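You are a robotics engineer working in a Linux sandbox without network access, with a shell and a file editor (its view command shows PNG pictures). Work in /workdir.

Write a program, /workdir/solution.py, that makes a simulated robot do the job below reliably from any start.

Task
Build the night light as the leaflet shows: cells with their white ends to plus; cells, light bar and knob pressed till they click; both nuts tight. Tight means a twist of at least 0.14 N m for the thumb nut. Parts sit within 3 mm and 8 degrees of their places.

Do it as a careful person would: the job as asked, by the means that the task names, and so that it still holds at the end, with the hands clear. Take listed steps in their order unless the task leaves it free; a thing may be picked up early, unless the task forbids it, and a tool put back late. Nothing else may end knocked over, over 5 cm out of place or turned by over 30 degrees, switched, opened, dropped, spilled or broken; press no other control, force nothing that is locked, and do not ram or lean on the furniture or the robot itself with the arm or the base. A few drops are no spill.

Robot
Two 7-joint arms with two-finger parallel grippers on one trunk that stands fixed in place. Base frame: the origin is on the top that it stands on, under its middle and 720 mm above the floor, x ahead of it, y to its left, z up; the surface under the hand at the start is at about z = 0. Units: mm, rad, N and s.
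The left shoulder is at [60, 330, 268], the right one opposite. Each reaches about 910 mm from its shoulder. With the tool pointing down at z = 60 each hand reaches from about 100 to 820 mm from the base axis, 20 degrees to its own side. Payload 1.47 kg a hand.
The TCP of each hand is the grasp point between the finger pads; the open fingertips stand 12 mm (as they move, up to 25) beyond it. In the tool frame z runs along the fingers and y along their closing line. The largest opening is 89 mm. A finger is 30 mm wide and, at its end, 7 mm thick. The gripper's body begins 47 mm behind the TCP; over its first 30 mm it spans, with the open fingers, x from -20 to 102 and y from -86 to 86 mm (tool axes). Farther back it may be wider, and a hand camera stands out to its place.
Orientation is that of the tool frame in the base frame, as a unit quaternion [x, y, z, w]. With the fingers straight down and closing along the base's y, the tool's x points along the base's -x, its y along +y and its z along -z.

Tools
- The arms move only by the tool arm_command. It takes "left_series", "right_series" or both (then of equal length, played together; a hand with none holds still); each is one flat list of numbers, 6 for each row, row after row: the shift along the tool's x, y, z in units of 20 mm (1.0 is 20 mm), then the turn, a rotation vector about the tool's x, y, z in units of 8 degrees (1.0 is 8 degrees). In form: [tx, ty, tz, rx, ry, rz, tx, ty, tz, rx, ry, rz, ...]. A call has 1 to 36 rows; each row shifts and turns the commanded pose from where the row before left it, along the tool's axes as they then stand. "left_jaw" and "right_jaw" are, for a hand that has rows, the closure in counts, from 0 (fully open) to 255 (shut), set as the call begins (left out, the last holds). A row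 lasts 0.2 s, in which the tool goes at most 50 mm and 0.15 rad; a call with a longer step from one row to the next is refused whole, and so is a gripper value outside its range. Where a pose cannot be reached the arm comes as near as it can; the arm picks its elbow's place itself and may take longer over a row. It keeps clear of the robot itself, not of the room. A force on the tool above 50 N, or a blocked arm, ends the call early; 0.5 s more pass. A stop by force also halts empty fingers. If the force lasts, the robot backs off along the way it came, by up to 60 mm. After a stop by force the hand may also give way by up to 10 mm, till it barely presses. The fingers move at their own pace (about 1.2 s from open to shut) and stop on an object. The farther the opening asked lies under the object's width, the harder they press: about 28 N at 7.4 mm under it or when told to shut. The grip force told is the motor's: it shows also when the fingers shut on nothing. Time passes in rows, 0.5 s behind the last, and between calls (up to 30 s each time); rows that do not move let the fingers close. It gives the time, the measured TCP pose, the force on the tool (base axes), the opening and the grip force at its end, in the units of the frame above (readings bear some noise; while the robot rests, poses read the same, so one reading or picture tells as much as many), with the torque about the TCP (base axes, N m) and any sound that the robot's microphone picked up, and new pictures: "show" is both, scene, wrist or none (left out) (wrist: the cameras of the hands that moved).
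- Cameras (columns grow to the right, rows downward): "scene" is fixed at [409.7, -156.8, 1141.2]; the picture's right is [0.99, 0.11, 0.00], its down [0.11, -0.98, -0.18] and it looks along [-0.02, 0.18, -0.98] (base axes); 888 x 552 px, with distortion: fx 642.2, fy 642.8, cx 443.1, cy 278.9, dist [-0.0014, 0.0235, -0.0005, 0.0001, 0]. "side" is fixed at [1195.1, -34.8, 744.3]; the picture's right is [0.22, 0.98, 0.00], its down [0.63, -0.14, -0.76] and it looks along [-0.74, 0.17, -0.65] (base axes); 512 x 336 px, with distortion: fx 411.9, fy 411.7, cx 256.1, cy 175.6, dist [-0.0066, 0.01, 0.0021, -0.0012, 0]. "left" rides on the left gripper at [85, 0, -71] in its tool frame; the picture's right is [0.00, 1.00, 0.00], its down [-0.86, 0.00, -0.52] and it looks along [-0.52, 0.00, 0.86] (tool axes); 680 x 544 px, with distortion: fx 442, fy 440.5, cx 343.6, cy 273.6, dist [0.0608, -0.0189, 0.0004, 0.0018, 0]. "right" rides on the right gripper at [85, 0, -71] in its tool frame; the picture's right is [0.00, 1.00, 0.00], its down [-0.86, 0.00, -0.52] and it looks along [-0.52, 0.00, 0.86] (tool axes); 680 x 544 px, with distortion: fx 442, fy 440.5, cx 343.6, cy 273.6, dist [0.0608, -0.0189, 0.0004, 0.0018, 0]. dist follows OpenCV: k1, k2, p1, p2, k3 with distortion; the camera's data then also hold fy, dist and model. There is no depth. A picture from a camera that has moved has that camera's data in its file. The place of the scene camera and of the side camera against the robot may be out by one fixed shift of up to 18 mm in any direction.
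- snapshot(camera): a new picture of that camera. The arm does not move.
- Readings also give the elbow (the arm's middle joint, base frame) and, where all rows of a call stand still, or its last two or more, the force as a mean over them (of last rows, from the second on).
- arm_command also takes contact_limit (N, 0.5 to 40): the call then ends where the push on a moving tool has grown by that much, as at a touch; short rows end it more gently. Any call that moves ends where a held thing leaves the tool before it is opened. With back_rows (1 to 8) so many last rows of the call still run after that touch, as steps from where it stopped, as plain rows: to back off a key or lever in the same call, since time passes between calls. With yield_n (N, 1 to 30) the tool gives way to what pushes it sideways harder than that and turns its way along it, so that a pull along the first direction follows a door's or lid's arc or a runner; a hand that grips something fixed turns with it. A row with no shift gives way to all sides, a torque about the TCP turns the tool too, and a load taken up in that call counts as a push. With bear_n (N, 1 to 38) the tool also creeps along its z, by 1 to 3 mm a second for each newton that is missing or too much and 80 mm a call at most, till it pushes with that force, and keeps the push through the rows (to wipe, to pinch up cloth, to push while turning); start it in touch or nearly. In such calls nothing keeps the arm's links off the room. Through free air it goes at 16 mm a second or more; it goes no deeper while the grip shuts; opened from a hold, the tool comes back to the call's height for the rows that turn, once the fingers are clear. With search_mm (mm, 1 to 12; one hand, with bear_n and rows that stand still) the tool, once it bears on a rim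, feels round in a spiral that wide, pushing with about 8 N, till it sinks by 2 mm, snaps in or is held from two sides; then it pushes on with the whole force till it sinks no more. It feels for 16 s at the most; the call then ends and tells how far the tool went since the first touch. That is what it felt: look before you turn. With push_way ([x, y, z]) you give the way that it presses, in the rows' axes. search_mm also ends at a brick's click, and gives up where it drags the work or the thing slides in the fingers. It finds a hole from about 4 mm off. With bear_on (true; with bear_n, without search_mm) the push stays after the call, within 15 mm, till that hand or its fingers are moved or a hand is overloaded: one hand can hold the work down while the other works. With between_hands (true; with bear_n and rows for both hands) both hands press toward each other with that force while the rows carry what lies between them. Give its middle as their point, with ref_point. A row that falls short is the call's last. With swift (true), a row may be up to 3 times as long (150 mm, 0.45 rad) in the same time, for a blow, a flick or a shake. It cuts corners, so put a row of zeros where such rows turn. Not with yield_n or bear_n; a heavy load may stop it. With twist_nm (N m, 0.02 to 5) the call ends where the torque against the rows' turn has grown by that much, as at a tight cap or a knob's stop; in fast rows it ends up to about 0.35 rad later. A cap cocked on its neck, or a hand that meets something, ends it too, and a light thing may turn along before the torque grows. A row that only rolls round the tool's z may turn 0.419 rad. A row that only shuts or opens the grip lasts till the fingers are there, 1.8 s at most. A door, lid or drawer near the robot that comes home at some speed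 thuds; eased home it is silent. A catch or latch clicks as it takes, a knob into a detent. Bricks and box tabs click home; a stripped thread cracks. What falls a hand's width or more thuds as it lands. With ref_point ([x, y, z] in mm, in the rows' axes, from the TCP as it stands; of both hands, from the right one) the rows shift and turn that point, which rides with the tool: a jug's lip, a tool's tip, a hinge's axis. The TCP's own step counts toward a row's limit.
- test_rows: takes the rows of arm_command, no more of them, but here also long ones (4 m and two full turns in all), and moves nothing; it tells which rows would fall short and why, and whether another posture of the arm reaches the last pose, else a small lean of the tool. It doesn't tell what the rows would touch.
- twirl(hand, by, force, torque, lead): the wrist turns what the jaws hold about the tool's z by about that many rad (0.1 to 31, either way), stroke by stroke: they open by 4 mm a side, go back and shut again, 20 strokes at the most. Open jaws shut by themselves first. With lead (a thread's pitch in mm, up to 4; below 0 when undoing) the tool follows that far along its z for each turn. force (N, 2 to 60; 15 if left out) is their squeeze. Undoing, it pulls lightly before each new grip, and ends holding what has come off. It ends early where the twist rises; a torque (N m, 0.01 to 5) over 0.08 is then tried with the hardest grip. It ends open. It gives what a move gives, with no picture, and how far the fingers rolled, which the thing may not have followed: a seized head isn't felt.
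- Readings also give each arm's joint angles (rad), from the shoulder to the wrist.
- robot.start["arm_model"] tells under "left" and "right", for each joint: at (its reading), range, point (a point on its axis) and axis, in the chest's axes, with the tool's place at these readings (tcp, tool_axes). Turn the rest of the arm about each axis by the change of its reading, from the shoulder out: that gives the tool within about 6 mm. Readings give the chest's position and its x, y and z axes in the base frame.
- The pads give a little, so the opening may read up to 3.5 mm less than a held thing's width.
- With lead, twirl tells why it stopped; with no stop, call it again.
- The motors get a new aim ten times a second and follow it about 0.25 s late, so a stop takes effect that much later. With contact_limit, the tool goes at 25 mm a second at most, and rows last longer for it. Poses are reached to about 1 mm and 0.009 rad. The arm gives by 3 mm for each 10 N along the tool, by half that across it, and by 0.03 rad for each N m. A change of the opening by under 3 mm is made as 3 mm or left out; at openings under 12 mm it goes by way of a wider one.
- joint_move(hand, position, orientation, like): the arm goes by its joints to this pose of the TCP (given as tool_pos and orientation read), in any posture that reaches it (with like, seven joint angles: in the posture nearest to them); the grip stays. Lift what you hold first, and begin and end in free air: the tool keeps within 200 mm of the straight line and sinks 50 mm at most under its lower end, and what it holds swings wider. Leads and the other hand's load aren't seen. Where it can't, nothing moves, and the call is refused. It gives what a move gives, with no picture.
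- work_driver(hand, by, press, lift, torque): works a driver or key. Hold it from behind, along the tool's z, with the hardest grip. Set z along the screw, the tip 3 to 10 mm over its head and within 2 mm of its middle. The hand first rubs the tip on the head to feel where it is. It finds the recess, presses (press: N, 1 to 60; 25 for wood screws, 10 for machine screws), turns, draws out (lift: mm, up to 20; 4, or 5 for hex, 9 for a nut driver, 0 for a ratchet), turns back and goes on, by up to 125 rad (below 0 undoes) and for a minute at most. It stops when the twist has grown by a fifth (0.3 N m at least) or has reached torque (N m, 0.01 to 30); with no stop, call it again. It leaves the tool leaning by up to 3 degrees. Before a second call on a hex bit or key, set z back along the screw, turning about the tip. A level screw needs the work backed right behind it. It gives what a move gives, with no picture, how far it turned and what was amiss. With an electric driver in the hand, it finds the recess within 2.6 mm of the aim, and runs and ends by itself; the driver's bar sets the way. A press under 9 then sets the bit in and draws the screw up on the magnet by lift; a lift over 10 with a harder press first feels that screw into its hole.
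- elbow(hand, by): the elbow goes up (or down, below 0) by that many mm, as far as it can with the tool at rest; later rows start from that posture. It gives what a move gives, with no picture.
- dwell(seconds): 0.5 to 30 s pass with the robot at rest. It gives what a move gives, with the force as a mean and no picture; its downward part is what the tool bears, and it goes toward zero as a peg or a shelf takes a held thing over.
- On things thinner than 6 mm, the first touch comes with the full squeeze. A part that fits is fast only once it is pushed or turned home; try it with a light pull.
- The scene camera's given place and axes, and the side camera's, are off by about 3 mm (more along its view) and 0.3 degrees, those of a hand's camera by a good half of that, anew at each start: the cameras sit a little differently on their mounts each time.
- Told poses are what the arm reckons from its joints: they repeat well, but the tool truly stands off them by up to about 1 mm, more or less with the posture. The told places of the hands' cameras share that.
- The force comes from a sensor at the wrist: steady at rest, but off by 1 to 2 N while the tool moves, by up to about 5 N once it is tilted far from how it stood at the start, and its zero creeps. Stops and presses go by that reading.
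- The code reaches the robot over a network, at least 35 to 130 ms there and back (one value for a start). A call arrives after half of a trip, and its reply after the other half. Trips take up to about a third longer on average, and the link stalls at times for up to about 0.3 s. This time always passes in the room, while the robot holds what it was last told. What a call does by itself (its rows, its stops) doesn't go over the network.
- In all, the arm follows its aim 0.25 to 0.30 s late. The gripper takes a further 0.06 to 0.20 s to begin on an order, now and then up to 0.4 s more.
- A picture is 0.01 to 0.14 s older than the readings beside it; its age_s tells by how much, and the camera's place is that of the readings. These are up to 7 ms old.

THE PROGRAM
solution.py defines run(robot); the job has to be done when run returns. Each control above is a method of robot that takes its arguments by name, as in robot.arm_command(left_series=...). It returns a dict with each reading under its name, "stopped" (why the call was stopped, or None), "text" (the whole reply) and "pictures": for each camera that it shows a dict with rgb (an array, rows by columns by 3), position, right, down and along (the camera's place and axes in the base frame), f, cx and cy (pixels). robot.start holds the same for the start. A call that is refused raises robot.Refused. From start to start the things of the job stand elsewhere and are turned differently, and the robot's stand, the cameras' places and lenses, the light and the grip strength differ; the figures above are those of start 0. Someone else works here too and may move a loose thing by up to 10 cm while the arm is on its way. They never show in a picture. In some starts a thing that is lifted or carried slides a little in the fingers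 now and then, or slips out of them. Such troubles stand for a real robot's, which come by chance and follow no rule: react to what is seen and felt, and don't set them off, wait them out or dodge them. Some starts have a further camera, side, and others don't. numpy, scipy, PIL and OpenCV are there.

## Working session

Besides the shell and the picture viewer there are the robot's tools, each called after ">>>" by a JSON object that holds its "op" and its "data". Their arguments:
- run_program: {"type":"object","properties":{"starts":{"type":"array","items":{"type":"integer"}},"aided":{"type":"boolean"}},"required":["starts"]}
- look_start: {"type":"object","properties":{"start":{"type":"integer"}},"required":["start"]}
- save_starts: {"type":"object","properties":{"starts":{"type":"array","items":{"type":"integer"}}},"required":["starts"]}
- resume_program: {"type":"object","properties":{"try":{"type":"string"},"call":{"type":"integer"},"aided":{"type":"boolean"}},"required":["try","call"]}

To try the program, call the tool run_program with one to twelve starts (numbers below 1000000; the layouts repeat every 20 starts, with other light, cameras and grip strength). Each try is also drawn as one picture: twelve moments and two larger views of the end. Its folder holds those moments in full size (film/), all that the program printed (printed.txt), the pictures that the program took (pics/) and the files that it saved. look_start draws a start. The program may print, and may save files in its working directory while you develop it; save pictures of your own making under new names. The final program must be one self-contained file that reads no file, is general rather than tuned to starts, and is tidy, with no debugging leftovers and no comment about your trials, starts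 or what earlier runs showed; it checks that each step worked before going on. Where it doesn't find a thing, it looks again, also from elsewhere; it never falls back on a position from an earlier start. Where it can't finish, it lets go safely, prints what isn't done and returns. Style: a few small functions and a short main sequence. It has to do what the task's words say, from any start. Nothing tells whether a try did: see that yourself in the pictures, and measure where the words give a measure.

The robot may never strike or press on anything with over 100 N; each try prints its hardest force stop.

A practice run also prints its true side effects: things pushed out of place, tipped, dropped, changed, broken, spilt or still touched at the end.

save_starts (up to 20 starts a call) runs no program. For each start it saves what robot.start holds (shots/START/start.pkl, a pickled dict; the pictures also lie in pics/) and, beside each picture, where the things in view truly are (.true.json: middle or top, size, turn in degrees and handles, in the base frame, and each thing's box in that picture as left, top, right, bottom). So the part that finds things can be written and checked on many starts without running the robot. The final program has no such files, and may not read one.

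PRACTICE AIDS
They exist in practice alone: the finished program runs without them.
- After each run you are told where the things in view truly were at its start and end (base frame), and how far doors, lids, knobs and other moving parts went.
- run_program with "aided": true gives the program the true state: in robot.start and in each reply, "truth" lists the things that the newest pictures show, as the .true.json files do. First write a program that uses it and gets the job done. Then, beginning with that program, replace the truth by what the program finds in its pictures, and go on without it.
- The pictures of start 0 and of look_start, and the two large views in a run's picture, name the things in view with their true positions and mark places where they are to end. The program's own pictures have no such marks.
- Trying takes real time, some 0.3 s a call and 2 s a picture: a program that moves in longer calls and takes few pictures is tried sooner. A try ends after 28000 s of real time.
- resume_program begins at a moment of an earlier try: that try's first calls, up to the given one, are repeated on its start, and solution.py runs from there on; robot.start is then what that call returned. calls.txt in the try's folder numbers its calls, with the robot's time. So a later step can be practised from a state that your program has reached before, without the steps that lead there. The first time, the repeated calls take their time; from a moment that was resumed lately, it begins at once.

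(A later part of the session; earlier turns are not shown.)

```bash
cd /workdir && cut -c1-330 runs/016_start44/log.txt | grep -v ">>"
```

```text
#4 9s    go r [260 -470 420] q [0.6 -1.0 -0.5 2.0 -0.4 2.0 0.7] links 45
#7 14s    go l [260 -250 150] q [1.2 0.6 0.1 1.5 -0.0 1.1 -2.6] links 45
#8 14s T 2.39 29 left hand would fall short: row 3 (row 3: the arm would meet the robot's body; short by 75.0 mm and 0.0 rad; no clear posture reaches the last pose from here)
#9 14s T 2.39 70 left hand would fall short: row 3 (row 3: the arm would meet the robot's body; short by 66.0 mm and 0.0 rad; no clear posture reaches the last pose from here)
#10 14s T 2.39 120 left hand would fall short: row 3 (row 3: the arm would meet the robot's body; short by 62.0 mm and 0.0 rad; no clear posture reaches the last pose from here)
#11 14s T 0.82 29 left hand would fall short: row 1, 2, 3 (row 1: joint 7 at its end (1 is at the shoulder); short by 12.0 mm and 0.593 rad; no clear posture reaches the last pose from here)
#12 14s T 0.82 70 left hand would fall short: row 1, 2, 3 (row 1: joint 7 at its end (1 is at the shoulder); short by 12.0 mm and 0.593 rad; no clear posture reaches the last pose from here)
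#13 14s T 0.82 120 left hand would fall short: row 1, 2, 3 (row 1: joint 7 at its end (1 is at the shoulder); short by 12.0 mm and 0.593 rad; no clear posture reaches the last pose from here)
#14 14s T 3.96 29 left hand would fall short: row 3 (row 3: the arm would meet the robot's body; short by 93.0 mm and 0.0 rad; no clear posture reaches the last pose from here)
#15 14s T 3.96 70 left hand would fall short: row 3 (row 3: the arm would meet the robot's body; short by 93.0 mm and 0.0 rad; no clear posture reaches the last pose from here)
#16 14s T 3.96 120 left hand would fall short: row 3 (row 3: the arm would meet the other arm; short by 80.0 mm and 0.0 rad; no clear posture reaches the last pose from here)
#17 14s T 1.6 29 left hand would fall short: row 3 (row 3: the arm would meet the robot's body; short by 84.0 mm and 0.0 rad; no clear posture reaches the last pose from here)
#18 14s T 1.6 70 left hand would fall short: row 3 (row 3: the arm would meet the robot's body; short by 71.0 mm and 0.0 rad; no clear posture reaches the last pose from here)
#19 14s T 1.6 120 left hand would fall short: row 3 (row 3: the arm would meet the robot's body; short by 71.0 mm and 0.0 rad; no clear posture reaches the last pose from here)
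#20 14s T 3.18 29 left hand would fall short: row 3 (row 3: the arm would meet the robot's body; short by 116.0 mm and 0.0 rad; no clear posture reaches the last pose from here)
#21 14s T 3.18 70 left hand would fall short: row 3 (row 3: the arm would meet the robot's body; short by 116.0 mm and 0.0 rad; no clear posture reaches the last pose from here)
#22 14s T 3.18 120 left hand would fall short: row 3 (row 3: the arm would meet the other arm; short by 115.0 mm and 0.0 rad; no clear posture reaches the last pose from here)
#22 14s END real 15 cpu 1
```

```bash
cd /workdir; ls; ls src dev; wc -l src/*; cat mk.sh; cat src/a_geom.py src/b_things.py
```

```text
dev
fk.sh
lg.sh
mk.sh
mont.py
pics
pr.sh
runs
shots
solution.py
src
start0
truth.py
v
dev:
a1.py
b1.py
base3.pkl
bundle.pkl
c1.py
c2.py
col.pkl
dbg.py
f1.py
f2.py
fake.py
fing.pkl
fk2.py
g1.py
g2.py
g3.py
h1.py
h2.py
h3.py
h4.py
kin.py
meas.py
off.py
p1.py
p2.py
pf.py
r1.py
r2.py
r3.py
r4.py
r5.py
r6.py
r7.py
r8.py
surv41.pkl
surv42.pkl
surv45.pkl
surv46.pkl
surv48.pkl
surv50.pkl
surv51.pkl
surv54.pkl
surv55.pkl
surv57.pkl
t1.py
t2.py
t3.py
t4.py
t5.py
t6.py
x1.py
x2.py
x3.py
x4.py
x5.py
x6.py
x7.py
x8.py
x_probe.py
xlib.py
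xlib2.py

src:
a_geom.py
b_things.py
c_vision.py
d_arm.py
e_bench.py
f_steps.py
   96 src/a_geom.py
  208 src/b_things.py
  222 src/c_vision.py
  163 src/d_arm.py
  233 src/e_bench.py
  328 src/f_steps.py
 1250 total
#!/bin/bash
cd /workdir
if [ "$1" = final ]; then cat src/*.py > solution.py; else cat src/*.py dev/dbg.py $1 > solution.py; fi
python -m pyflakes solution.py 2>/dev/null; python -c "import ast;ast.parse(open('solution.py').read())"; wc -l solution.py
"""Builds the night light kit: cells, light bar, cover, thumb nuts, knob and the three panels.

Every thing is a set of coloured convex solids. The hand cameras find it by its colours and fit its edges; grasps and
paths are chosen clear of all solids; each part is measured again in the fingers before it is put in its place.
Frames are 4x4 matrices in the robot's base frame; units are mm, rad and N.
"""
from collections import namedtuple
from functools import lru_cache
from itertools import product

import cv2
import numpy as np
from numpy import pi
from numpy.linalg import inv, norm
from scipy.ndimage import binary_dilation, distance_transform_edt
from scipy.spatial import ConvexHull
from scipy.spatial.distance import cdist
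from scipy.spatial.transform import Rotation


# ---------------------------------------------------------------------------------------------------------- geometry

def pose(place=(0, 0, 0), turn=(0, 0, 0)):
    """The frame at a place, turned by a rotation vector."""
    frame = np.eye(4)
    frame[:3, :3], frame[:3, 3] = cv2.Rodrigues(np.array(turn, float))[0], place
    return frame


def turn_of(frame):
    return Rotation.from_matrix(frame[:3, :3]).as_rotvec()


def apply(frame, points):
    return np.asarray(points, float) @ frame[:3, :3].T + frame[:3, 3]


def moved(frame, shift=(0, 0, 0), turn=(0, 0, 0)):
    """The frame shifted, and turned about its own origin, in the base's axes."""
    return pose(frame[:3, 3] + shift, turn) @ pose(-frame[:3, 3]) @ frame


def raised(frame, height):
    return moved(frame, (0, 0, height))


def downward(place, yaw, tilt=0.0):
    """A tool frame with the fingers down and the camera on the side that yaw points to; tilt raises the camera."""
    return pose(place, (0, 0, yaw)) @ pose(turn=(pi, 0, 0)) @ pose(turn=(0, tilt, 0))


def yaw_of(frame):
    """The heading of the frame's x axis, for an upright frame and for a downward one."""
    return np.arctan2(-frame[0, 1] * np.sign(frame[2, 2]), frame[1, 1] * np.sign(frame[2, 2]))


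def lean_of(frame):
    """The angle between the frame's z axis and straight up."""
    return np.arccos(np.clip(frame[2, 2], -1, 1))


def levelled(frame, middle, axis):
    """The frame turned about its x or z axis (0 or 2) through the middle, till y is level and the third axis points up."""
    turns = [pose(middle, np.eye(3)[axis] * angle) @ pose(-middle) for angle in np.arange(0, 2 * pi, 0.02)]
    return frame @ max(turns, key=lambda turn: (frame @ turn)[2, 2 - axis])


def grid(*axes):
    return np.stack(np.meshgrid(*axes, indexing="ij"), -1).reshape(-1, len(axes))


def prism(outline, low, high):
    return np.array([(x, y, z) for x, y in outline for z in (low, high)], float)


def block(length, width, low, high, x=0, y=0):
    return prism(grid((-0.5, 0.5), (-0.5, 0.5)) * (length, width) + (x, y), low, high)


def circle(radius, x=0, y=0, sides=20):
    angles = np.arange(sides) * 2 * pi / sides
    return np.column_stack([x + radius * np.cos(angles), y + radius * np.sin(angles)])


def drum(radius, low, high, x=0, y=0, sides=20):
    return prism(circle(radius, x, y, sides), low, high)


def rounded(length, width, radius):
    corners = grid((-1, 1), (-1, 1)) * (length / 2 - radius, width / 2 - radius)
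    return np.vstack([circle(radius, x, y, 8) for x, y in corners])


def sheet(outline, back=-2, front=2):
    """A flat upright piece whose outline is given in x and z."""
    return prism(outline, back, front)[:, [0, 2, 1]]


# ------------------------------------------------------------------------------------------------------------ things

class Kind:
    """A shape made of convex solids, each with the shade that it shows (None where its outline is of no use).

    It is searched for by its slices (shades and planes) at about the height level. rests are the frames in which it may
    lie, seen from an upright one on the same spot; play tells how far its height, roll and pitch may differ from those.
    """

    def __init__(self, name, solids, step, slices=(), level=0, rests=(np.eye(4),), play=(0.5, 1e-4, 1e-4), least=1):
        self.name, self.solids, self.step, self.least = name, solids, step, least
        self.slices, self.level, self.rests, self.play = slices, level, rests, play
        hulls = [ConvexHull(corners) for _, corners in solids]
        faces = [np.unique(hull.equations.round(5), axis=0) for hull in hulls]
        self.planes = np.array([np.resize(planes, (max(map(len, faces)), 4)) for planes in faces])
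        self.shades = np.array([str(shade) for shade, _ in solids])
        self.corners = [hull.points[hull.vertices] for hull in hulls]
        edges = [self.edge_points(hull) for hull in hulls]
        self.points, self.along, self.face_a, self.face_b = np.vstack(edges).transpose(1, 0, 2)
        self.point_shades = np.repeat(self.shades, [len(points) for points in edges])
        self.surface = np.vstack([self.points, *self.corners])
        self.middle, self.half = (self.surface.max(0) + self.surface.min(0)) / 2, np.ptp(self.surface, axis=0) / 2
        self.radius = norm(self.surface - self.middle, axis=1).max()

    def edge_points(self, hull):
        """Points along a solid's edges, each with its edge's direction and the normals of the faces that meet there."""
        rows = []
        for face, side in product(range(len(hull.simplices)), range(3)):
            other = hull.neighbors[face, side]
            normals = hull.equations[[face, other], :3]
            start, end = hull.points[np.delete(hull.simplices[face], side)]
            length = norm(end - start)
            if face < other and normals[0] @ normals[1] < 0.9999 and length > 0.5:
                count = max(self.least, round(length / self.step))
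                rows += [(start + (end - start) * (n + 0.5) / count, (end - start) / length, *normals)
                         for n in range(count)]
        return np.array(rows)

    def outside(self, points):
        """How far each point lies outside each solid (below 0 inside)."""
        return (np.tensordot(points, self.planes[..., :3], (1, 2)) + self.planes[..., 3]).max(-1)

    def crossed(self, eye, points, grown, which=slice(None)):
        """Whether the line from the eye to each point passes through one of the solids."""
        planes = self.planes[which]
        height = planes[..., :3] @ eye + planes[..., 3] - grown
        rate = np.tensordot(points - eye, planes[..., :3], (1, 2)) + 1e-9
        share = -height / rate
        enters, leaves = np.where(rate < 0, share, 0).max(-1), np.where(rate > 0, share, 1).min(-1)
        return ((enters > 0) & (enters < np.minimum(leaves, 1))).any(-1)


class Thing:
    """A kind at a frame."""

    def __init__(self, kind, frame=np.eye(4)):
        self.kind, self.frame = kind, frame

    @property
    def middle(self):
        return apply(self.frame, self.kind.middle)

    def local(self, points):
        return (points - self.frame[:3, 3]) @ self.frame[:3, :3]

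    def room_to(self, other, limit):
        """How far it is from another thing, up to the limit (below 0 where they overlap)."""
        if norm(self.middle - other.middle) < self.kind.radius + other.kind.radius + limit:
            for one, two in ((self, other), (other, self)):
                points = two.local(apply(one.frame, one.kind.surface))
                near = (abs(points - two.kind.middle) < two.kind.half + limit).all(1)
                limit = two.kind.outside(points[near]).min(initial=limit)
        return limit


def tipped(angles, headings, height):
    """Frames leant by the angles toward so many headings, about a point at that height."""
    return [pose((0, 0, height + 3), (0, 0, 2 * pi * n / headings)) @ pose(turn=(0, angle, 0)) @ pose((0, 0, -height))
            for angle in angles for n in range(headings)]


def flat(height):
    return pose((0, 0, height))


def panel(name, shade, pieces):
    solids = [(shade, sheet(piece)) for piece in [grid((-35, 35), (0, 8)), *pieces]]
    return Kind(name, solids, 3, [(shade, pose((0, 0, 40), (pi / 2, 0, 0)))], BOARD_TOP, play=(0.5, 0.02, 0.002), least=4)


def peak(x, half, foot, top):
    return [(x - half, foot), (x + half, foot), (x, top)]


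HALF_TURN = pose(turn=(0, 0, pi))
BOTH_WAYS = [np.eye(4), HALF_TURN]
ON_SIDE = [2, 0, 1]
BOARD_TOP = 10
STAND_PLACES = [(205, -90), (205, -5), (205, 80)]

BOARD = Kind("board", [
    ("grey", block(600, 320, 0, BOARD_TOP)),
    ("white", block(130, 18, 10, 10.05, 0, -145)),
    *[("wood", block(7, 22, 10, 27, x, -20)) for x in (-262, -228, -180, -146)],
    *[("wood", block(8, 40, 10, 20, x, -100)) for x in (-250, -160)],
    *[(None, drum(4, 10, 22, x, 50, 8)) for x in (-245, -180)],
    *[("wood", block(60, 5, 10, 22, x, y + side)) for x, y in STAND_PLACES for side in (-4.8, 4.8)],
], 8, [("grey", flat(10))], 0, BOTH_WAYS)

LEAFLET = Kind("leaflet", [
    ("grey", prism([(-96, 0), (96, 0), (55, 267), (53, 267)], -210, 210)[:, ON_SIDE]),
], 10, [("grey", pose((0, -21.5, 133.5), (np.arctan2(267, 149), 0, 0)))])

PLATE = [
    ("wood", prism(rounded(190, 94, 4), 0, 10)),
    *[(None, drum(2.5, 10, 58, x, 18, 8)) for x in (-84, 84)],
    ("white", drum(6.8, 10, 14, 0, -30)),
    (None, drum(3, 13, 22, 0, -30, 8)),
]

BASE = Kind("base", [
    *PLATE,
    ("dark", block(116, 12.9, 10, 13, 0, 18)),
    *[("dark", block(12.4, 16, 10, 30, x, 18)) for x in (-64, 64)],
    (None, block(6, 12, 10, 28, 0, 18)),
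    *[(None, block(6, 20, 10, 22, x, 18)) for x in (-46.5, -12.5, 12.5, 46.5)],
    *[("white", block(8.9, 2.05, 10.1, 10.2, x, 1)) for x in (-46.5, -12.5, 12.5, 46.5)],
    *[("white", block(2.05, 8.9, 10.1, 10.2, x, 1)) for x in (-12.5, 46.5)],
], 3, [("wood", flat(10)), ("dark", flat(14))], BOARD_TOP, BOTH_WAYS)

COVER = Kind("cover", [
    ("wood", np.vstack([prism(rounded(190, 59, 2.5), 0, 36), prism(rounded(190, 52, 2.5), 36, 38)])),
    *[("dark", block(70.4, 4.3, 37.95, 38.05, 0, y)) for y in (-15, 0, 15)],
    *[("dark", drum(3.15, 37.95, 38.05, x, 0, 12)) for x in (-84, 84)],
], 3, [("wood", flat(38)), ("dark", flat(38))], BOARD_TOP, play=(0.5, 0.01, 0.01))

COVERED_BASE = Kind("base", PLATE + [(shade, corners + (0, 18, 10)) for shade, corners in COVER.solids], 3,
                    [("wood", flat(10)), ("wood", flat(48)), ("dark", flat(48))], BOARD_TOP, BOTH_WAYS)

BAR = Kind("light bar", [
    ("white", block(139.7, 35.8, 6.7, 13)),
    *[(None, block(4, 4, 0, 7, x)) for x in (-64, 64)],
    *[("yellow", block(4.4, 4.4, 13, 14.8, x, y)) for x, y in grid(np.arange(-36, 37, 12), (-13, 0, 13))],
], 3, [("white", flat(13))], 10, [np.eye(4), *tipped([0.3], 4, 10)], (8, 0.3, 0.3))

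CELL = Kind("cell", [
    ("green", drum(6.8, -24.4, 12.2, 0, 6.9, 16)[:, ON_SIDE]),
    ("white", drum(7.0, 12.2, 24.4, 0, 6.9, 16)[:, ON_SIDE]),
], 2, [("green", flat(7)), ("white", flat(7))], 6, [np.eye(4), *tipped([0.25], 2, 7)], (8, 0.3, 0.3))

KNOB = Kind("knob", [
    ("dark", np.vstack([drum(10.5, 0, 15.3), drum(9.2, 15.3, 16.3)])),
    ("black", drum(3.3, -0.05, 0.05, sides=12)),
], 2, [("dark", flat(8))], 8, [np.eye(4), *tipped([0.6], 4, 8), *tipped([pi / 2], 8, 8)], (5, 0.25, 0.25))

NUT = Kind("thumb nut", [
    (None, np.vstack([drum(11, 5, 13.4), drum(10, 13.4, 14)])),
    ("yellow", drum(11.3, 13.3, 13.4)),
    ("yellow", drum(10.3, 4.9, 5)),
    (None, drum(7, 0, 5, sides=10)),
    ("dark", drum(3.05, 13.95, 14.05, sides=12)),
], 2, [("yellow", flat(13.35))], 20, [pose((0, 0, 12)), np.eye(4)], (3, 0.02, 0.02))

PANELS = [
    panel("forest panel", "green", [grid((-50, 50), (8, 27)), *[peak(x, 11, 27, top) for x, top in (
        (-35, 50), (-13.5, 56), (13.5, 56), (35, 50))]]),
    panel("mountain panel", "blue", [grid((-50, 50), (8, 43)), peak(0, 26, 43, 83), *[
        [(50 * side, 43), (30.5 * side, 65), (8 * side, 43)] for side in (-1, 1)]]),
    panel("sun panel", "yellow", [np.vstack([grid((-50, 50), (8,)), circle(50, 0, 66, 48)])]),
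]

CLEARING = Kind("clearing", [(None, drum(45, BOARD_TOP + 5, 40))], 10)
UNSEEN = Kind("unseen", [(None, block(800, 1200, 0, 270, 515))], 20)
TABLE = Kind("table", [(None, block(4000, 4000, -100, 0))], 4000)
STAND = Kind("robot", [(None, drum(radius, 0, top, x, y, 12)) for radius, top, x, y in (
    (66, 10, 60, -330), (66, 10, 60, 330), (52, 170, 60, -330), (52, 170, 60, 330), (42, 140, 0, 0), (18, 700, 0, 0))], 10)
BERTH = Kind("berth", [(None, drum(74, 15, 330, 60, y, 16)) for y in (-330, 330)], 10)


def tip_reach(gap):
    """How far the fingertips stand beyond the TCP at this opening."""
    return np.sqrt(55 ** 2 - ((gap - 17.5) / 2) ** 2) - 29.7


def mirrored(solids):
    return [(shade, corners * (1, side, 1)) for shade, corners in solids for side in (-1, 1)]


OPEN = 88.9
OPEN_FINGERS = Kind("fingers", mirrored([
    ("dark", sheet(rounded(29.5, 34, 2.9) + (0, -5.5), 44.45, 46.4)),
    ("dark", sheet(rounded(31.2, 44, 2.9) + (0, -9.5), 46.15, 51.55)),
    ("dark", block(15.8, 6, -48, 1.2, 0, 55.25)),
]), 1.5)


@lru_cache(None)
def hand_kind(gap):
    """The gripper and its camera at this opening, in the tool frame."""
    tip, half = tip_reach(gap), gap / 2
    finger = np.vstack([sheet(rounded(31, 39, 3) + (0, tip - 19.3), half, half + 7),
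                        block(16, 14, tip - 11, tip - 11, 0, half + 7), block(20, 20, tip - 62, tip - 55, 0, half + 22)])
    knuckles = block(32, half + 42, -90, tip - 58, 0, half / 2 + 21)
    body = [block(58, 100, -160, -47, 8.5), block(72, 36, -105, -53, 66), block(40, 80, -125, -83, -38),
            drum(50, -260, -160, sides=12)]
    return Kind("hand", mirrored([("dark", finger), (None, knuckles)]) + [(None, corners) for corners in body], 3)
```

```bash
cd /workdir; cat src/c_vision.py src/d_arm.py
```

```text
# ------------------------------------------------------------------------------------------------------------ vision

WORK_AREA = (50, 760), (-450, 450)
SHADES = {  # each is higher on a thing of that colour than around it
    "white": lambda r, g, b: np.minimum(np.minimum(r, g), b),
    "dark": lambda r, g, b: -(r + g + b) / 3,
    "black": lambda r, g, b: -(r + g + b),
    "grey": lambda r, g, b: b - r,
    "blue": lambda r, g, b: b - r,
    "wood": lambda r, g, b: r - (g + b) / 2,
    "green": lambda r, g, b: g - r,
    "yellow": lambda r, g, b: 0.6 * (r + g - b),
}


class View:
    """A picture of a hand's camera, with the camera's frame and the hand that shows in it."""

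    def __init__(self, picture, frame, hand):
        self.rgb, self.frame, self.hand, self.shades = picture["rgb"], frame, hand, {}
        self.focus = picture["f"]
        self.lens = np.array([[picture["f"], 0, picture["cx"]], [0, picture["fy"], picture["cy"]], [0, 0, 1]])
        self.distortion = np.array(picture["dist"], float)

    @property
    def eye(self):
        return self.frame[:3, 3]

    def move(self, correction):
        self.frame, self.hand = correction @ self.frame, [Thing(part.kind, correction @ part.frame) for part in self.hand]

    def shade(self, name):
        """The picture in one shade, freed of distortion."""
        if name not in self.shades:
            image = cv2.GaussianBlur(SHADES[name](*cv2.split(self.rgb.astype(np.float32))), (0, 0), 0.6)
            maps = cv2.initUndistortRectifyMap(self.lens, self.distortion, None, self.lens, image.shape[::-1], 5)
            self.shades[name] = cv2.remap(image, *maps, cv2.INTER_CUBIC, borderValue=np.nan)
        return self.shades[name]

    def project(self, points):
        """The pixels of points, and their depths."""
        scaled = (points - self.eye) @ self.frame[:3, :3] @ self.lens.T
        return scaled[..., :2] / np.maximum(scaled[..., 2:], 1), scaled[..., 2]

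    def shows(self, points, border=0):
        pixels, depths = self.project(points)
        return (depths > 20) & ((pixels > border) & (pixels < np.array(self.rgb.shape[1::-1]) - border)).all(-1)


def sample(image, pixels):
    return cv2.remap(image, pixels.astype(np.float32), None, cv2.INTER_LINEAR, borderValue=np.nan)


def in_line(view, thing, other):
    """Whether the other thing may cover this one in the view, or show right behind it."""
    rays = np.array([thing.middle, other.middle]) - view.eye
    ranges = norm(rays, axis=1)
    widths = np.arcsin(np.minimum(np.array([thing.kind.radius, other.kind.radius]) / ranges, 1))
    return widths[1] > 1.5 or np.arccos(np.clip(rays[0] @ rays[1] / ranges.prod(), -1, 1)) < widths.sum()


def outline(view, thing, others):
    """The thing's edge points that stand out in the view, with the outward normal across the line of sight at each."""
    kind, eye = thing.kind, thing.local(view.eye)
    rays = kind.points - eye
    on_rim = ((kind.face_a * rays).sum(1) > 0) != ((kind.face_b * rays).sum(1) > 0)
    index = np.flatnonzero(on_rim & (kind.point_shades != "None") & view.shows(apply(thing.frame, kind.points), 12))
    rays = rays[index] / norm(rays[index], axis=1)[:, None]
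    normals = np.cross(rays, kind.along[index])
    lengthwise = norm(normals, axis=1)
    normals *= (np.sign((normals * (kind.face_a + kind.face_b)[index]).sum(1)) / (lengthwise + 1e-9))[:, None]
    points, rays, normals = apply(thing.frame, kind.points[index]), *(np.array([rays, normals]) @ thing.frame[:3, :3].T)
    clear, shades = lengthwise > 0.3, kind.point_shades[index]
    for other in [thing, *(other for other in others if in_line(view, thing, other))]:
        eye, grown = other.local(view.eye), 1 if other in view.hand else -0.3
        clear &= ~other.kind.crossed(eye, other.local(points - 2 * rays), grown)
        for shade in set(shades) & set(other.kind.shades):
            chosen = shades == shade
            behind = other.local((points + 1.2 * normals + 150 * rays)[chosen])
            clear[chosen] &= ~other.kind.crossed(eye, behind, 0, other.kind.shades == shade)
    return index[clear], points[clear], normals[clear]


def find_edges(view, thing, others, reach):
    """For each outline point, the plane through the eye and the nearest edge of its shade, within reach mm.

    Rows hold the point in the thing's frame, the plane, the edge's strength (0 to 1) and the size of a pixel there.
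    """
    index, points, normals = outline(view, thing, others)
    if not len(index):
        return np.zeros((0, 9))
    pixels, depths = view.project(points)
    across = (normals @ view.frame[:3, :3])[:, :2]
    across /= norm(across, axis=1)[:, None]
    span = max(2.0, reach * view.focus / np.median(depths))
    offsets = np.arange(-np.ceil(span) - 1.5, np.ceil(span) + 1.6, 0.5)
    profiles, shades = np.zeros((len(index), len(offsets))), thing.kind.point_shades[index]
    for shade in set(shades):
        chosen = shades == shade
        profiles[chosen] = sample(view.shade(shade), pixels[chosen, None] + offsets[:, None] * across[chosen, None])
    falls, offsets = np.nan_to_num(profiles[:, :-4] - profiles[:, 4:]), offsets[2:-2]
    peaks = falls[:, 1:-1] * (falls[:, 1:-1] >= np.maximum(falls[:, :-2], falls[:, 2:]))
    best = 1 + (peaks * np.exp(-0.5 * (offsets[1:-1] / span) ** 2)).argmax(1)
    before, fall, after = np.take_along_axis(falls, best[:, None] + (-1, 0, 1), 1).T
    offset = offsets[best] + 0.5 * np.clip((before - after) / np.minimum(2 * (before - 2 * fall + after), -1e-6), -1, 1)
    strength = np.clip((fall - 3) / 12, 0, 1) * (fall >= np.maximum(before, after))
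    lines = np.column_stack([across, -(across * pixels).sum(1) - offset]) @ view.lens @ view.frame[:3, :3].T
    lines /= norm(lines, axis=1)[:, None]
    return np.column_stack([thing.kind.points[index], lines, -lines @ view.eye, strength, depths / view.focus])


def stiffness(shifts, turns, frame=np.eye(4)):
    """The weight of a belief about a frame, from how far it may be off along and about the axes of a frame."""
    axes = np.kron(np.eye(2), frame[:3, :3])
    return axes @ np.diag(1 / np.square([*shifts, *turns])) @ axes.T


def fit(kind, guess, belief, views, others, reaches=(3, 1.5, 0.8)):
    """The frame near the guess at which the kind's outline lies on edges, and the share of the outline that does."""
    frame = guess
    for reach in reaches:
        edges = np.vstack([find_edges(view, Thing(kind, frame), [*others, *view.hand], reach) for view in views])
        normals, strength, noise = edges[:, 3:6], edges[:, 7], np.hypot(0.6 * edges[:, 8], 0.2)
        for _ in range(4):
            points = apply(frame, edges[:, :3])
            misses = (points * normals).sum(1) + edges[:, 6]
            weights = strength / (1 + (misses / np.maximum(reach / 2, noise)) ** 2) ** 2 / (3 * noise) ** 2
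            rates = np.hstack([normals, np.cross(points - frame[:3, 3], normals)])
            drift = np.r_[(frame - guess)[:3, 3], turn_of(frame @ inv(guess))]
            step = np.linalg.solve(belief + rates.T * weights @ rates, -belief @ drift - rates.T @ (weights * misses))
            frame = moved(frame, step[:3], step[3:])
    return frame, (strength * np.exp(-0.25 * (misses / noise) ** 2)).sum() / (len(edges) + 5)


def mask_of(view, kind, others):
    """An image that is NaN where the view shows the robot, or a known thing that could be taken for the kind."""
    mask = np.zeros(view.rgb.shape[:2], np.float32)
    for other in [*others, *view.hand]:
        for shade, corners in zip(other.kind.shades, other.kind.corners):
            pixels, depths = view.project(apply(other.frame, corners))
            if depths.min() > 5 and (shade == kind.slices[0][0] or other.kind.name in ("hand", "leaflet", "robot")):
                hull = cv2.convexHull(np.int32(pixels))
                cv2.polylines(cv2.fillConvexPoly(mask, hull, np.nan), [hull], True, np.nan, 5)
    return mask


def contrast_pairs(kind, shade, plane):
    """Pairs of points in a plane through the kind, one just inside and one just outside its solids of that shade."""
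    span = np.arange(-1.6 * kind.radius - 10, 1.6 * kind.radius + 10, kind.step)
    points = apply(plane, grid(span, span, [0]))
    inside = (kind.outside(points)[:, kind.shades == shade].min(1) < 0.1).reshape(len(span), -1)
    depths, nearest = distance_transform_edt(binary_dilation(inside), return_indices=True)
    points, chosen = points.reshape(len(span), -1, 3), inside & (depths < 4.5)
    return np.random.default_rng(0).permutation(np.stack([points[chosen], points[tuple(nearest)][chosen]], 1))[:60]


def likely_places(kind, views, others, count):
    """The upright frames at which the kind's outline shows the most contrast, the best first."""
    step, masks = kind.step, [mask_of(view, kind, others) for view in views]
    border = int(1.6 * kind.radius / step) + 8
    xs, ys = (np.arange(low - border * step, high + border * step, step) for low, high in WORK_AREA)

    @lru_cache(None)
    def layer(shade, height):
        places = grid(xs, ys, [height]).reshape(len(xs), len(ys), 3)
        seen = np.array([sample(view.shade(shade) + mask, view.project(places)[0]) for view, mask in zip(views, masks)])
        mean = cv2.divide(np.nansum(seen, 0), np.isfinite(seen).sum(0, np.float32))
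        return np.maximum(mean, np.nanpercentile(mean, 90)) if kind is KNOB else mean

    def shifted(shade, point):
        row, column, level = np.round(point / (step, step, 2 * step)).astype(int) + (border, border, 0)
        return layer(shade, 2 * step * level)[row:row + len(xs) - 2 * border, column:column + len(ys) - 2 * border]

    yaws = np.linspace(0, 2 * pi, 1 if kind in (KNOB, NUT) else 48, endpoint=False)
    scores = np.zeros((len(yaws), len(xs) - 2 * border, len(ys) - 2 * border), np.float32)
    for shade, plane in kind.slices:
        pairs = contrast_pairs(kind, shade, plane)
        for score, yaw in zip(scores, yaws):
            for inner, outer in apply(pose((0, 0, kind.level), (0, 0, yaw)), pairs):
                score += cv2.patchNaNs(shifted(shade, inner) - shifted(shade, outer), 0).clip(-40, 40) / len(pairs)
    best, found = scores.max(0), []
    for board in (other for other in others if other.kind is BOARD):
        places = board.local(grid(xs[border:-border], ys[border:-border], [0]))
        best[(abs(places[:, :2]) > BOARD.half[:2] + 200).any(1).reshape(best.shape)] = -99
    for _ in range(count):
        row, column = np.unravel_index(best.argmax(), best.shape)
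        found.append(pose((xs[row + border], ys[column + border], 0), (0, 0, yaws[scores[:, row, column].argmax()])))
        cv2.circle(best, (int(column), int(row)), 4, -99, -1)
    return found


def settle(kind, guesses, views, others, reaches):
    """The best fit from these guesses, as a thing, and its support. The first guess is trusted a little more."""
    belief = stiffness((20, 20, kind.play[0]), (*kind.play[1:], 0.3), pose(turn=(0, 0, yaw_of(guesses[0]))))
    fits = [fit(kind, guesses[0], belief, views, others, reaches[-2:])]
    fits += [fit(kind, guess, belief, views, others, reaches) for guess in guesses]
    frame, support = fits[np.argmax([support + 0.03 * (n < 2) for n, (_, support) in enumerate(fits)])]
    thing = Thing(kind, frame)
    return thing, support * all(norm(thing.middle - other.middle) > 10 for other in others if other.kind is kind)


def search(kind, views, others):
    """Things of this kind that the views seem to show, each with its support, the best first."""
    found, boards = [], [other for other in others if other.kind is BOARD]
    for place in likely_places(kind, views, others, 6):
        on_board = any(BOARD.outside(board.local(place[None, :3, 3]))[0, 0] < 1 for board in boards)
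        if kind in (COVER, *PANELS) and place[:3, 0] @ boards[0].frame[:3, 0] < 0:
            place = place @ HALF_TURN
        guesses = [raised(place, BOARD_TOP * on_board) @ rest for rest in kind.rests]
        found.append(settle(kind, guesses, views, others, (2 * kind.step, kind.step, 2, 1)))
    return sorted(found, key=lambda pair: -pair[1])


def align(views, board, others):
    """Shifts each view so that all agree on where the board is."""
    belief = stiffness((3, 3, 0.01), (1e-4, 1e-4, 0.003))
    seen = [fit(BOARD, board.frame, belief, [view], others, (8, 5, 3, 2))[0] for view in views]
    board.frame = moved(board.frame, np.mean([frame - board.frame for frame in seen], 0)[:3, 3])
    for view, frame in zip(views, seen):
        view.move(board.frame @ inv(frame))


# -------------------------------------------------------------------------------------------------------------- arms

CAMERA = pose((85, 0, -70.5), (0, -0.5433, 0)) @ pose(turn=(0, 0, pi / 2))
JOINT_GIVE = 1e-3 / np.array([1500, 1500, 1000, 1000, 1000, 800, 800])
TOOL_GIVE = np.diag([0.15, 0.15, 0.3])
ROW_UNITS = np.repeat([20, np.radians(8)], 3)
STILL = np.zeros(6)
LINK_RADIUS = 55


class Trouble(Exception):
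    """A step did not work out."""


class Arm:
    """An arm with its gripper and camera. aim is the pose that it was last told; grasp, the held part's in the tool."""

    def __init__(self, robot, side):
        self.robot, self.side, self.inward = robot, side, 1 if side == "right" else -1
        self.model = {key: np.array(value, float) for key, value in robot.start["arm_model"][side].items()}
        self.chest = pose(robot.start["chest position"])
        self.shoulder = apply(self.chest, self.model["point"][0])
        self.flange = pose(self.model["tcp"], Rotation.from_matrix(self.model["tool_axes"].T).as_rotvec())
        self.camera, self.clicks, self.zero = CAMERA, 0, np.zeros(3)
        self.held = self.grasp = self.taken_at = None
        self.read(robot.start)
        self.aim, self.parking = self.tool, downward((260, -470 * self.inward, 420), -0.6 * self.inward)
        self.parked_joints = self.solve(self.parking, self.rough_joints(self.parking, 1.2))
        self.parked_links = self.links(self.parked_joints)

    def chain(self, joints):
        """The joints' points and axes, and the tool's frame, at these angles."""
        frame, points, axes = self.chest, [], []
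        for point, axis, angle in zip(self.model["point"], self.model["axis"], joints - self.model["at"]):
            points.append(apply(frame, point))
            axes.append(frame[:3, :3] @ axis)
            frame = frame @ pose(point, axis * angle) @ pose(-point)
        return np.array(points), np.array(axes), frame @ self.flange

    def rough_joints(self, goal, swing):
        """Joint angles that roughly point the arm at the goal, with the shoulder swung inward by so much."""
        offset = goal[:3, 3] - 250 * goal[:3, 2] - self.shoulder
        bearing = np.arctan2(offset[1], offset[0])
        return np.array([self.inward * bearing + swing, 0.2, -swing, 2, 0, 1, self.inward * (bearing - yaw_of(goal))])

    def solve(self, goal, like):
        """The joint angles that reach the goal, like the given ones and with the same first angle, or None."""
        joints = like.copy()
        for _ in range(25):
            points, axes, tool = self.chain(joints)
            error = np.r_[(goal - tool)[:3, 3] / 300, turn_of(goal @ inv(tool))]
            if norm(error) < 1e-3:
                joints[6] = (joints[6] + pi) % (2 * pi) - pi
                low, high = self.model["range"].T
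                return joints if (joints > low + 0.12).all() and (joints < high - 0.12).all() and joints[3] > 0.7 else None
            rates = np.hstack([np.cross(axes, tool[:3, 3] - points) / 300, axes])[1:]
            step = np.linalg.solve(rates @ rates.T + 1e-3 * np.eye(6), rates @ error)
            joints[1:] += step / max(1, norm(step) / 0.7)
        return None

    def links(self, joints):
        """The middles of balls of LINK_RADIUS that cover the arm from the shoulder to the wrist."""
        points, axes, _ = self.chain(joints)
        shoulder, elbow, wrist = points[[1, 3, 5]]
        housing = shoulder + 70 * self.inward * axes[1]
        return np.vstack([np.linspace(housing, points[2], 5), np.linspace(elbow, wrist, 6),
                          *(points[n] + np.outer((-45, 45), axes[n]) for n in (3, 5))])

    def hand(self, tool, gap=None):
        """The gripper, and what it holds, with the tool at this frame."""
        held = [Thing(self.held.kind, tool @ self.grasp)] if self.held else []
        return [Thing(hand_kind(round(self.gap if gap is None else gap)), tool), *held]

    def read(self, reply):
        """Takes in a reply, and tells whether the call was stopped."""
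        turn = Rotation.from_quat(reply[self.side + "_orientation"]).as_rotvec()
        self.reply, self.tool = reply, pose(reply[self.side + "_tool_pos"], turn)
        self.joints, self.force, self.moment, self.gap = (
            np.array(reply[self.side + key]) for key in ("_joint angles", "_ft_force", "_moment", "_finger_gap"))
        self.gap, self.clicks = float(self.gap), self.clicks + reply["text"].count("snap")
        if reply["stopped"]:
            self.aim = self.tool
        if self.held and "left the tool" in str(reply["stopped"]):
            lost, self.held = self.held, None
            lost.frame = raised(self.tool @ self.grasp, (self.taken_at - self.tool)[2, 3])
            raise Trouble(f"the {lost.kind.name} slipped out of the fingers")
        return bool(reply["stopped"])

    def send(self, rows, gap=None, **options):
        """Plays rows of shifts in mm and turns in rad."""
        if gap is not None:
            options[self.side + "_jaw"] = round(255 * (1 - min(gap / OPEN, 1)))
        series = (np.array(rows) / ROW_UNITS).ravel().tolist()
        return any(self.read(self.robot.arm_command(**{self.side + "_series": series[n:n + 216]}, **options))
                   for n in range(0, len(series), 216))

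    def move(self, goal, step=10, **options):
        """Moves the tool straight to the goal, so many mm a row, and tells whether it was stopped."""
        change, self.aim = inv(self.aim) @ goal, goal
        count = int(max(norm(change[:3, 3]) / step, norm(turn_of(change)) / 0.1)) + 1
        shift, turn = change[:3, 3] / count, turn_of(change) / count
        return self.send([np.r_[apply(pose(turn=-n * turn), shift), turn] for n in range(count)] + [STILL], **options)

    def swing(self, joints, goal):
        """Goes by the joints to the goal in that posture, or else straight if it is near. Tells whether it was stopped."""
        place, orientation = goal[:3, 3].tolist(), Rotation.from_matrix(goal[:3, :3]).as_quat().tolist()
        try:
            reply = self.robot.joint_move(hand=self.side, position=place, orientation=orientation, like=joints.tolist())
        except self.robot.Refused:
            if abs(joints - self.joints).max() > 0.6:
                raise Trouble("the arm found no way")
            return self.move(goal)
        self.aim = goal
        return self.read(reply)

    def look(self):
        self.send([STILL], show="wrist")
        picture = self.reply["pictures"][self.side]
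        axes = np.column_stack([picture[key] for key in ("right", "down", "along")]) @ CAMERA[:3, :3].T
        self.tool = pose(self.tool[:3, 3], Rotation.from_matrix(axes).as_rotvec())
        return View(picture, self.tool @ self.camera, self.hand(self.tool))

    def grip(self, gap):
        self.send([STILL], gap)

    def reach(self, goal):
        """Moves to a goal close by through free air, and takes out what the arm lags behind."""
        self.move(goal)
        for _ in range(3):
            miss = (goal - self.tool)[:3, 3]
            if norm(miss) > 4:
                raise Trouble("the arm fell short")
            if norm(miss[:2]) > 0.45:
                self.move(moved(self.aim, 0.7 * miss))
        self.zero = self.force

    def touch(self, shift):
        """Moves slowly by the shift, and tells whether the tool met something."""
        return self.move(moved(self.aim, shift), 2, contact_limit=4)

    def push(self, force):
        """Bears straight down with this force, allowing for how the arm gives."""
        points, axes, tool = self.chain(self.joints)
        rates = np.cross(axes, tool[:3, 3] - points)
        give = rates.T * JOINT_GIVE @ rates + tool[:3, :3] @ TOOL_GIVE @ tool[:3, :3].T
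        self.move(moved(self.aim, give @ np.clip(self.force - self.zero - (0, 0, force), -10, 40)), 1.5)

    def roll(self, angle, step=0.4, **options):
        """Turns the tool about its own axis, and tells whether it was stopped."""
        count, self.aim = int(abs(angle) / step) + 1, self.aim @ pose(turn=(0, 0, angle))
        return self.send([(0, 0, 0, 0, 0, angle / count)] * count, **options)

    def calibrate(self, views):
        """Corrects the camera's place on the hand from where the open fingers show in these views."""
        tools = [view.hand[0].frame for view in views]
        for view, tool in zip(views, tools):
            view.frame, view.hand = CAMERA, []
        fingers, _ = fit(OPEN_FINGERS, np.eye(4), stiffness((3, 3, 3), (1e-5,) * 3), views, [], (5, 4, 3, 2, 1, 0.6))
        self.camera = moved(CAMERA, -fingers[:3, 3])
        for view, tool in zip(views, tools):
            view.frame, view.hand = tool @ self.camera, self.hand(tool)
```

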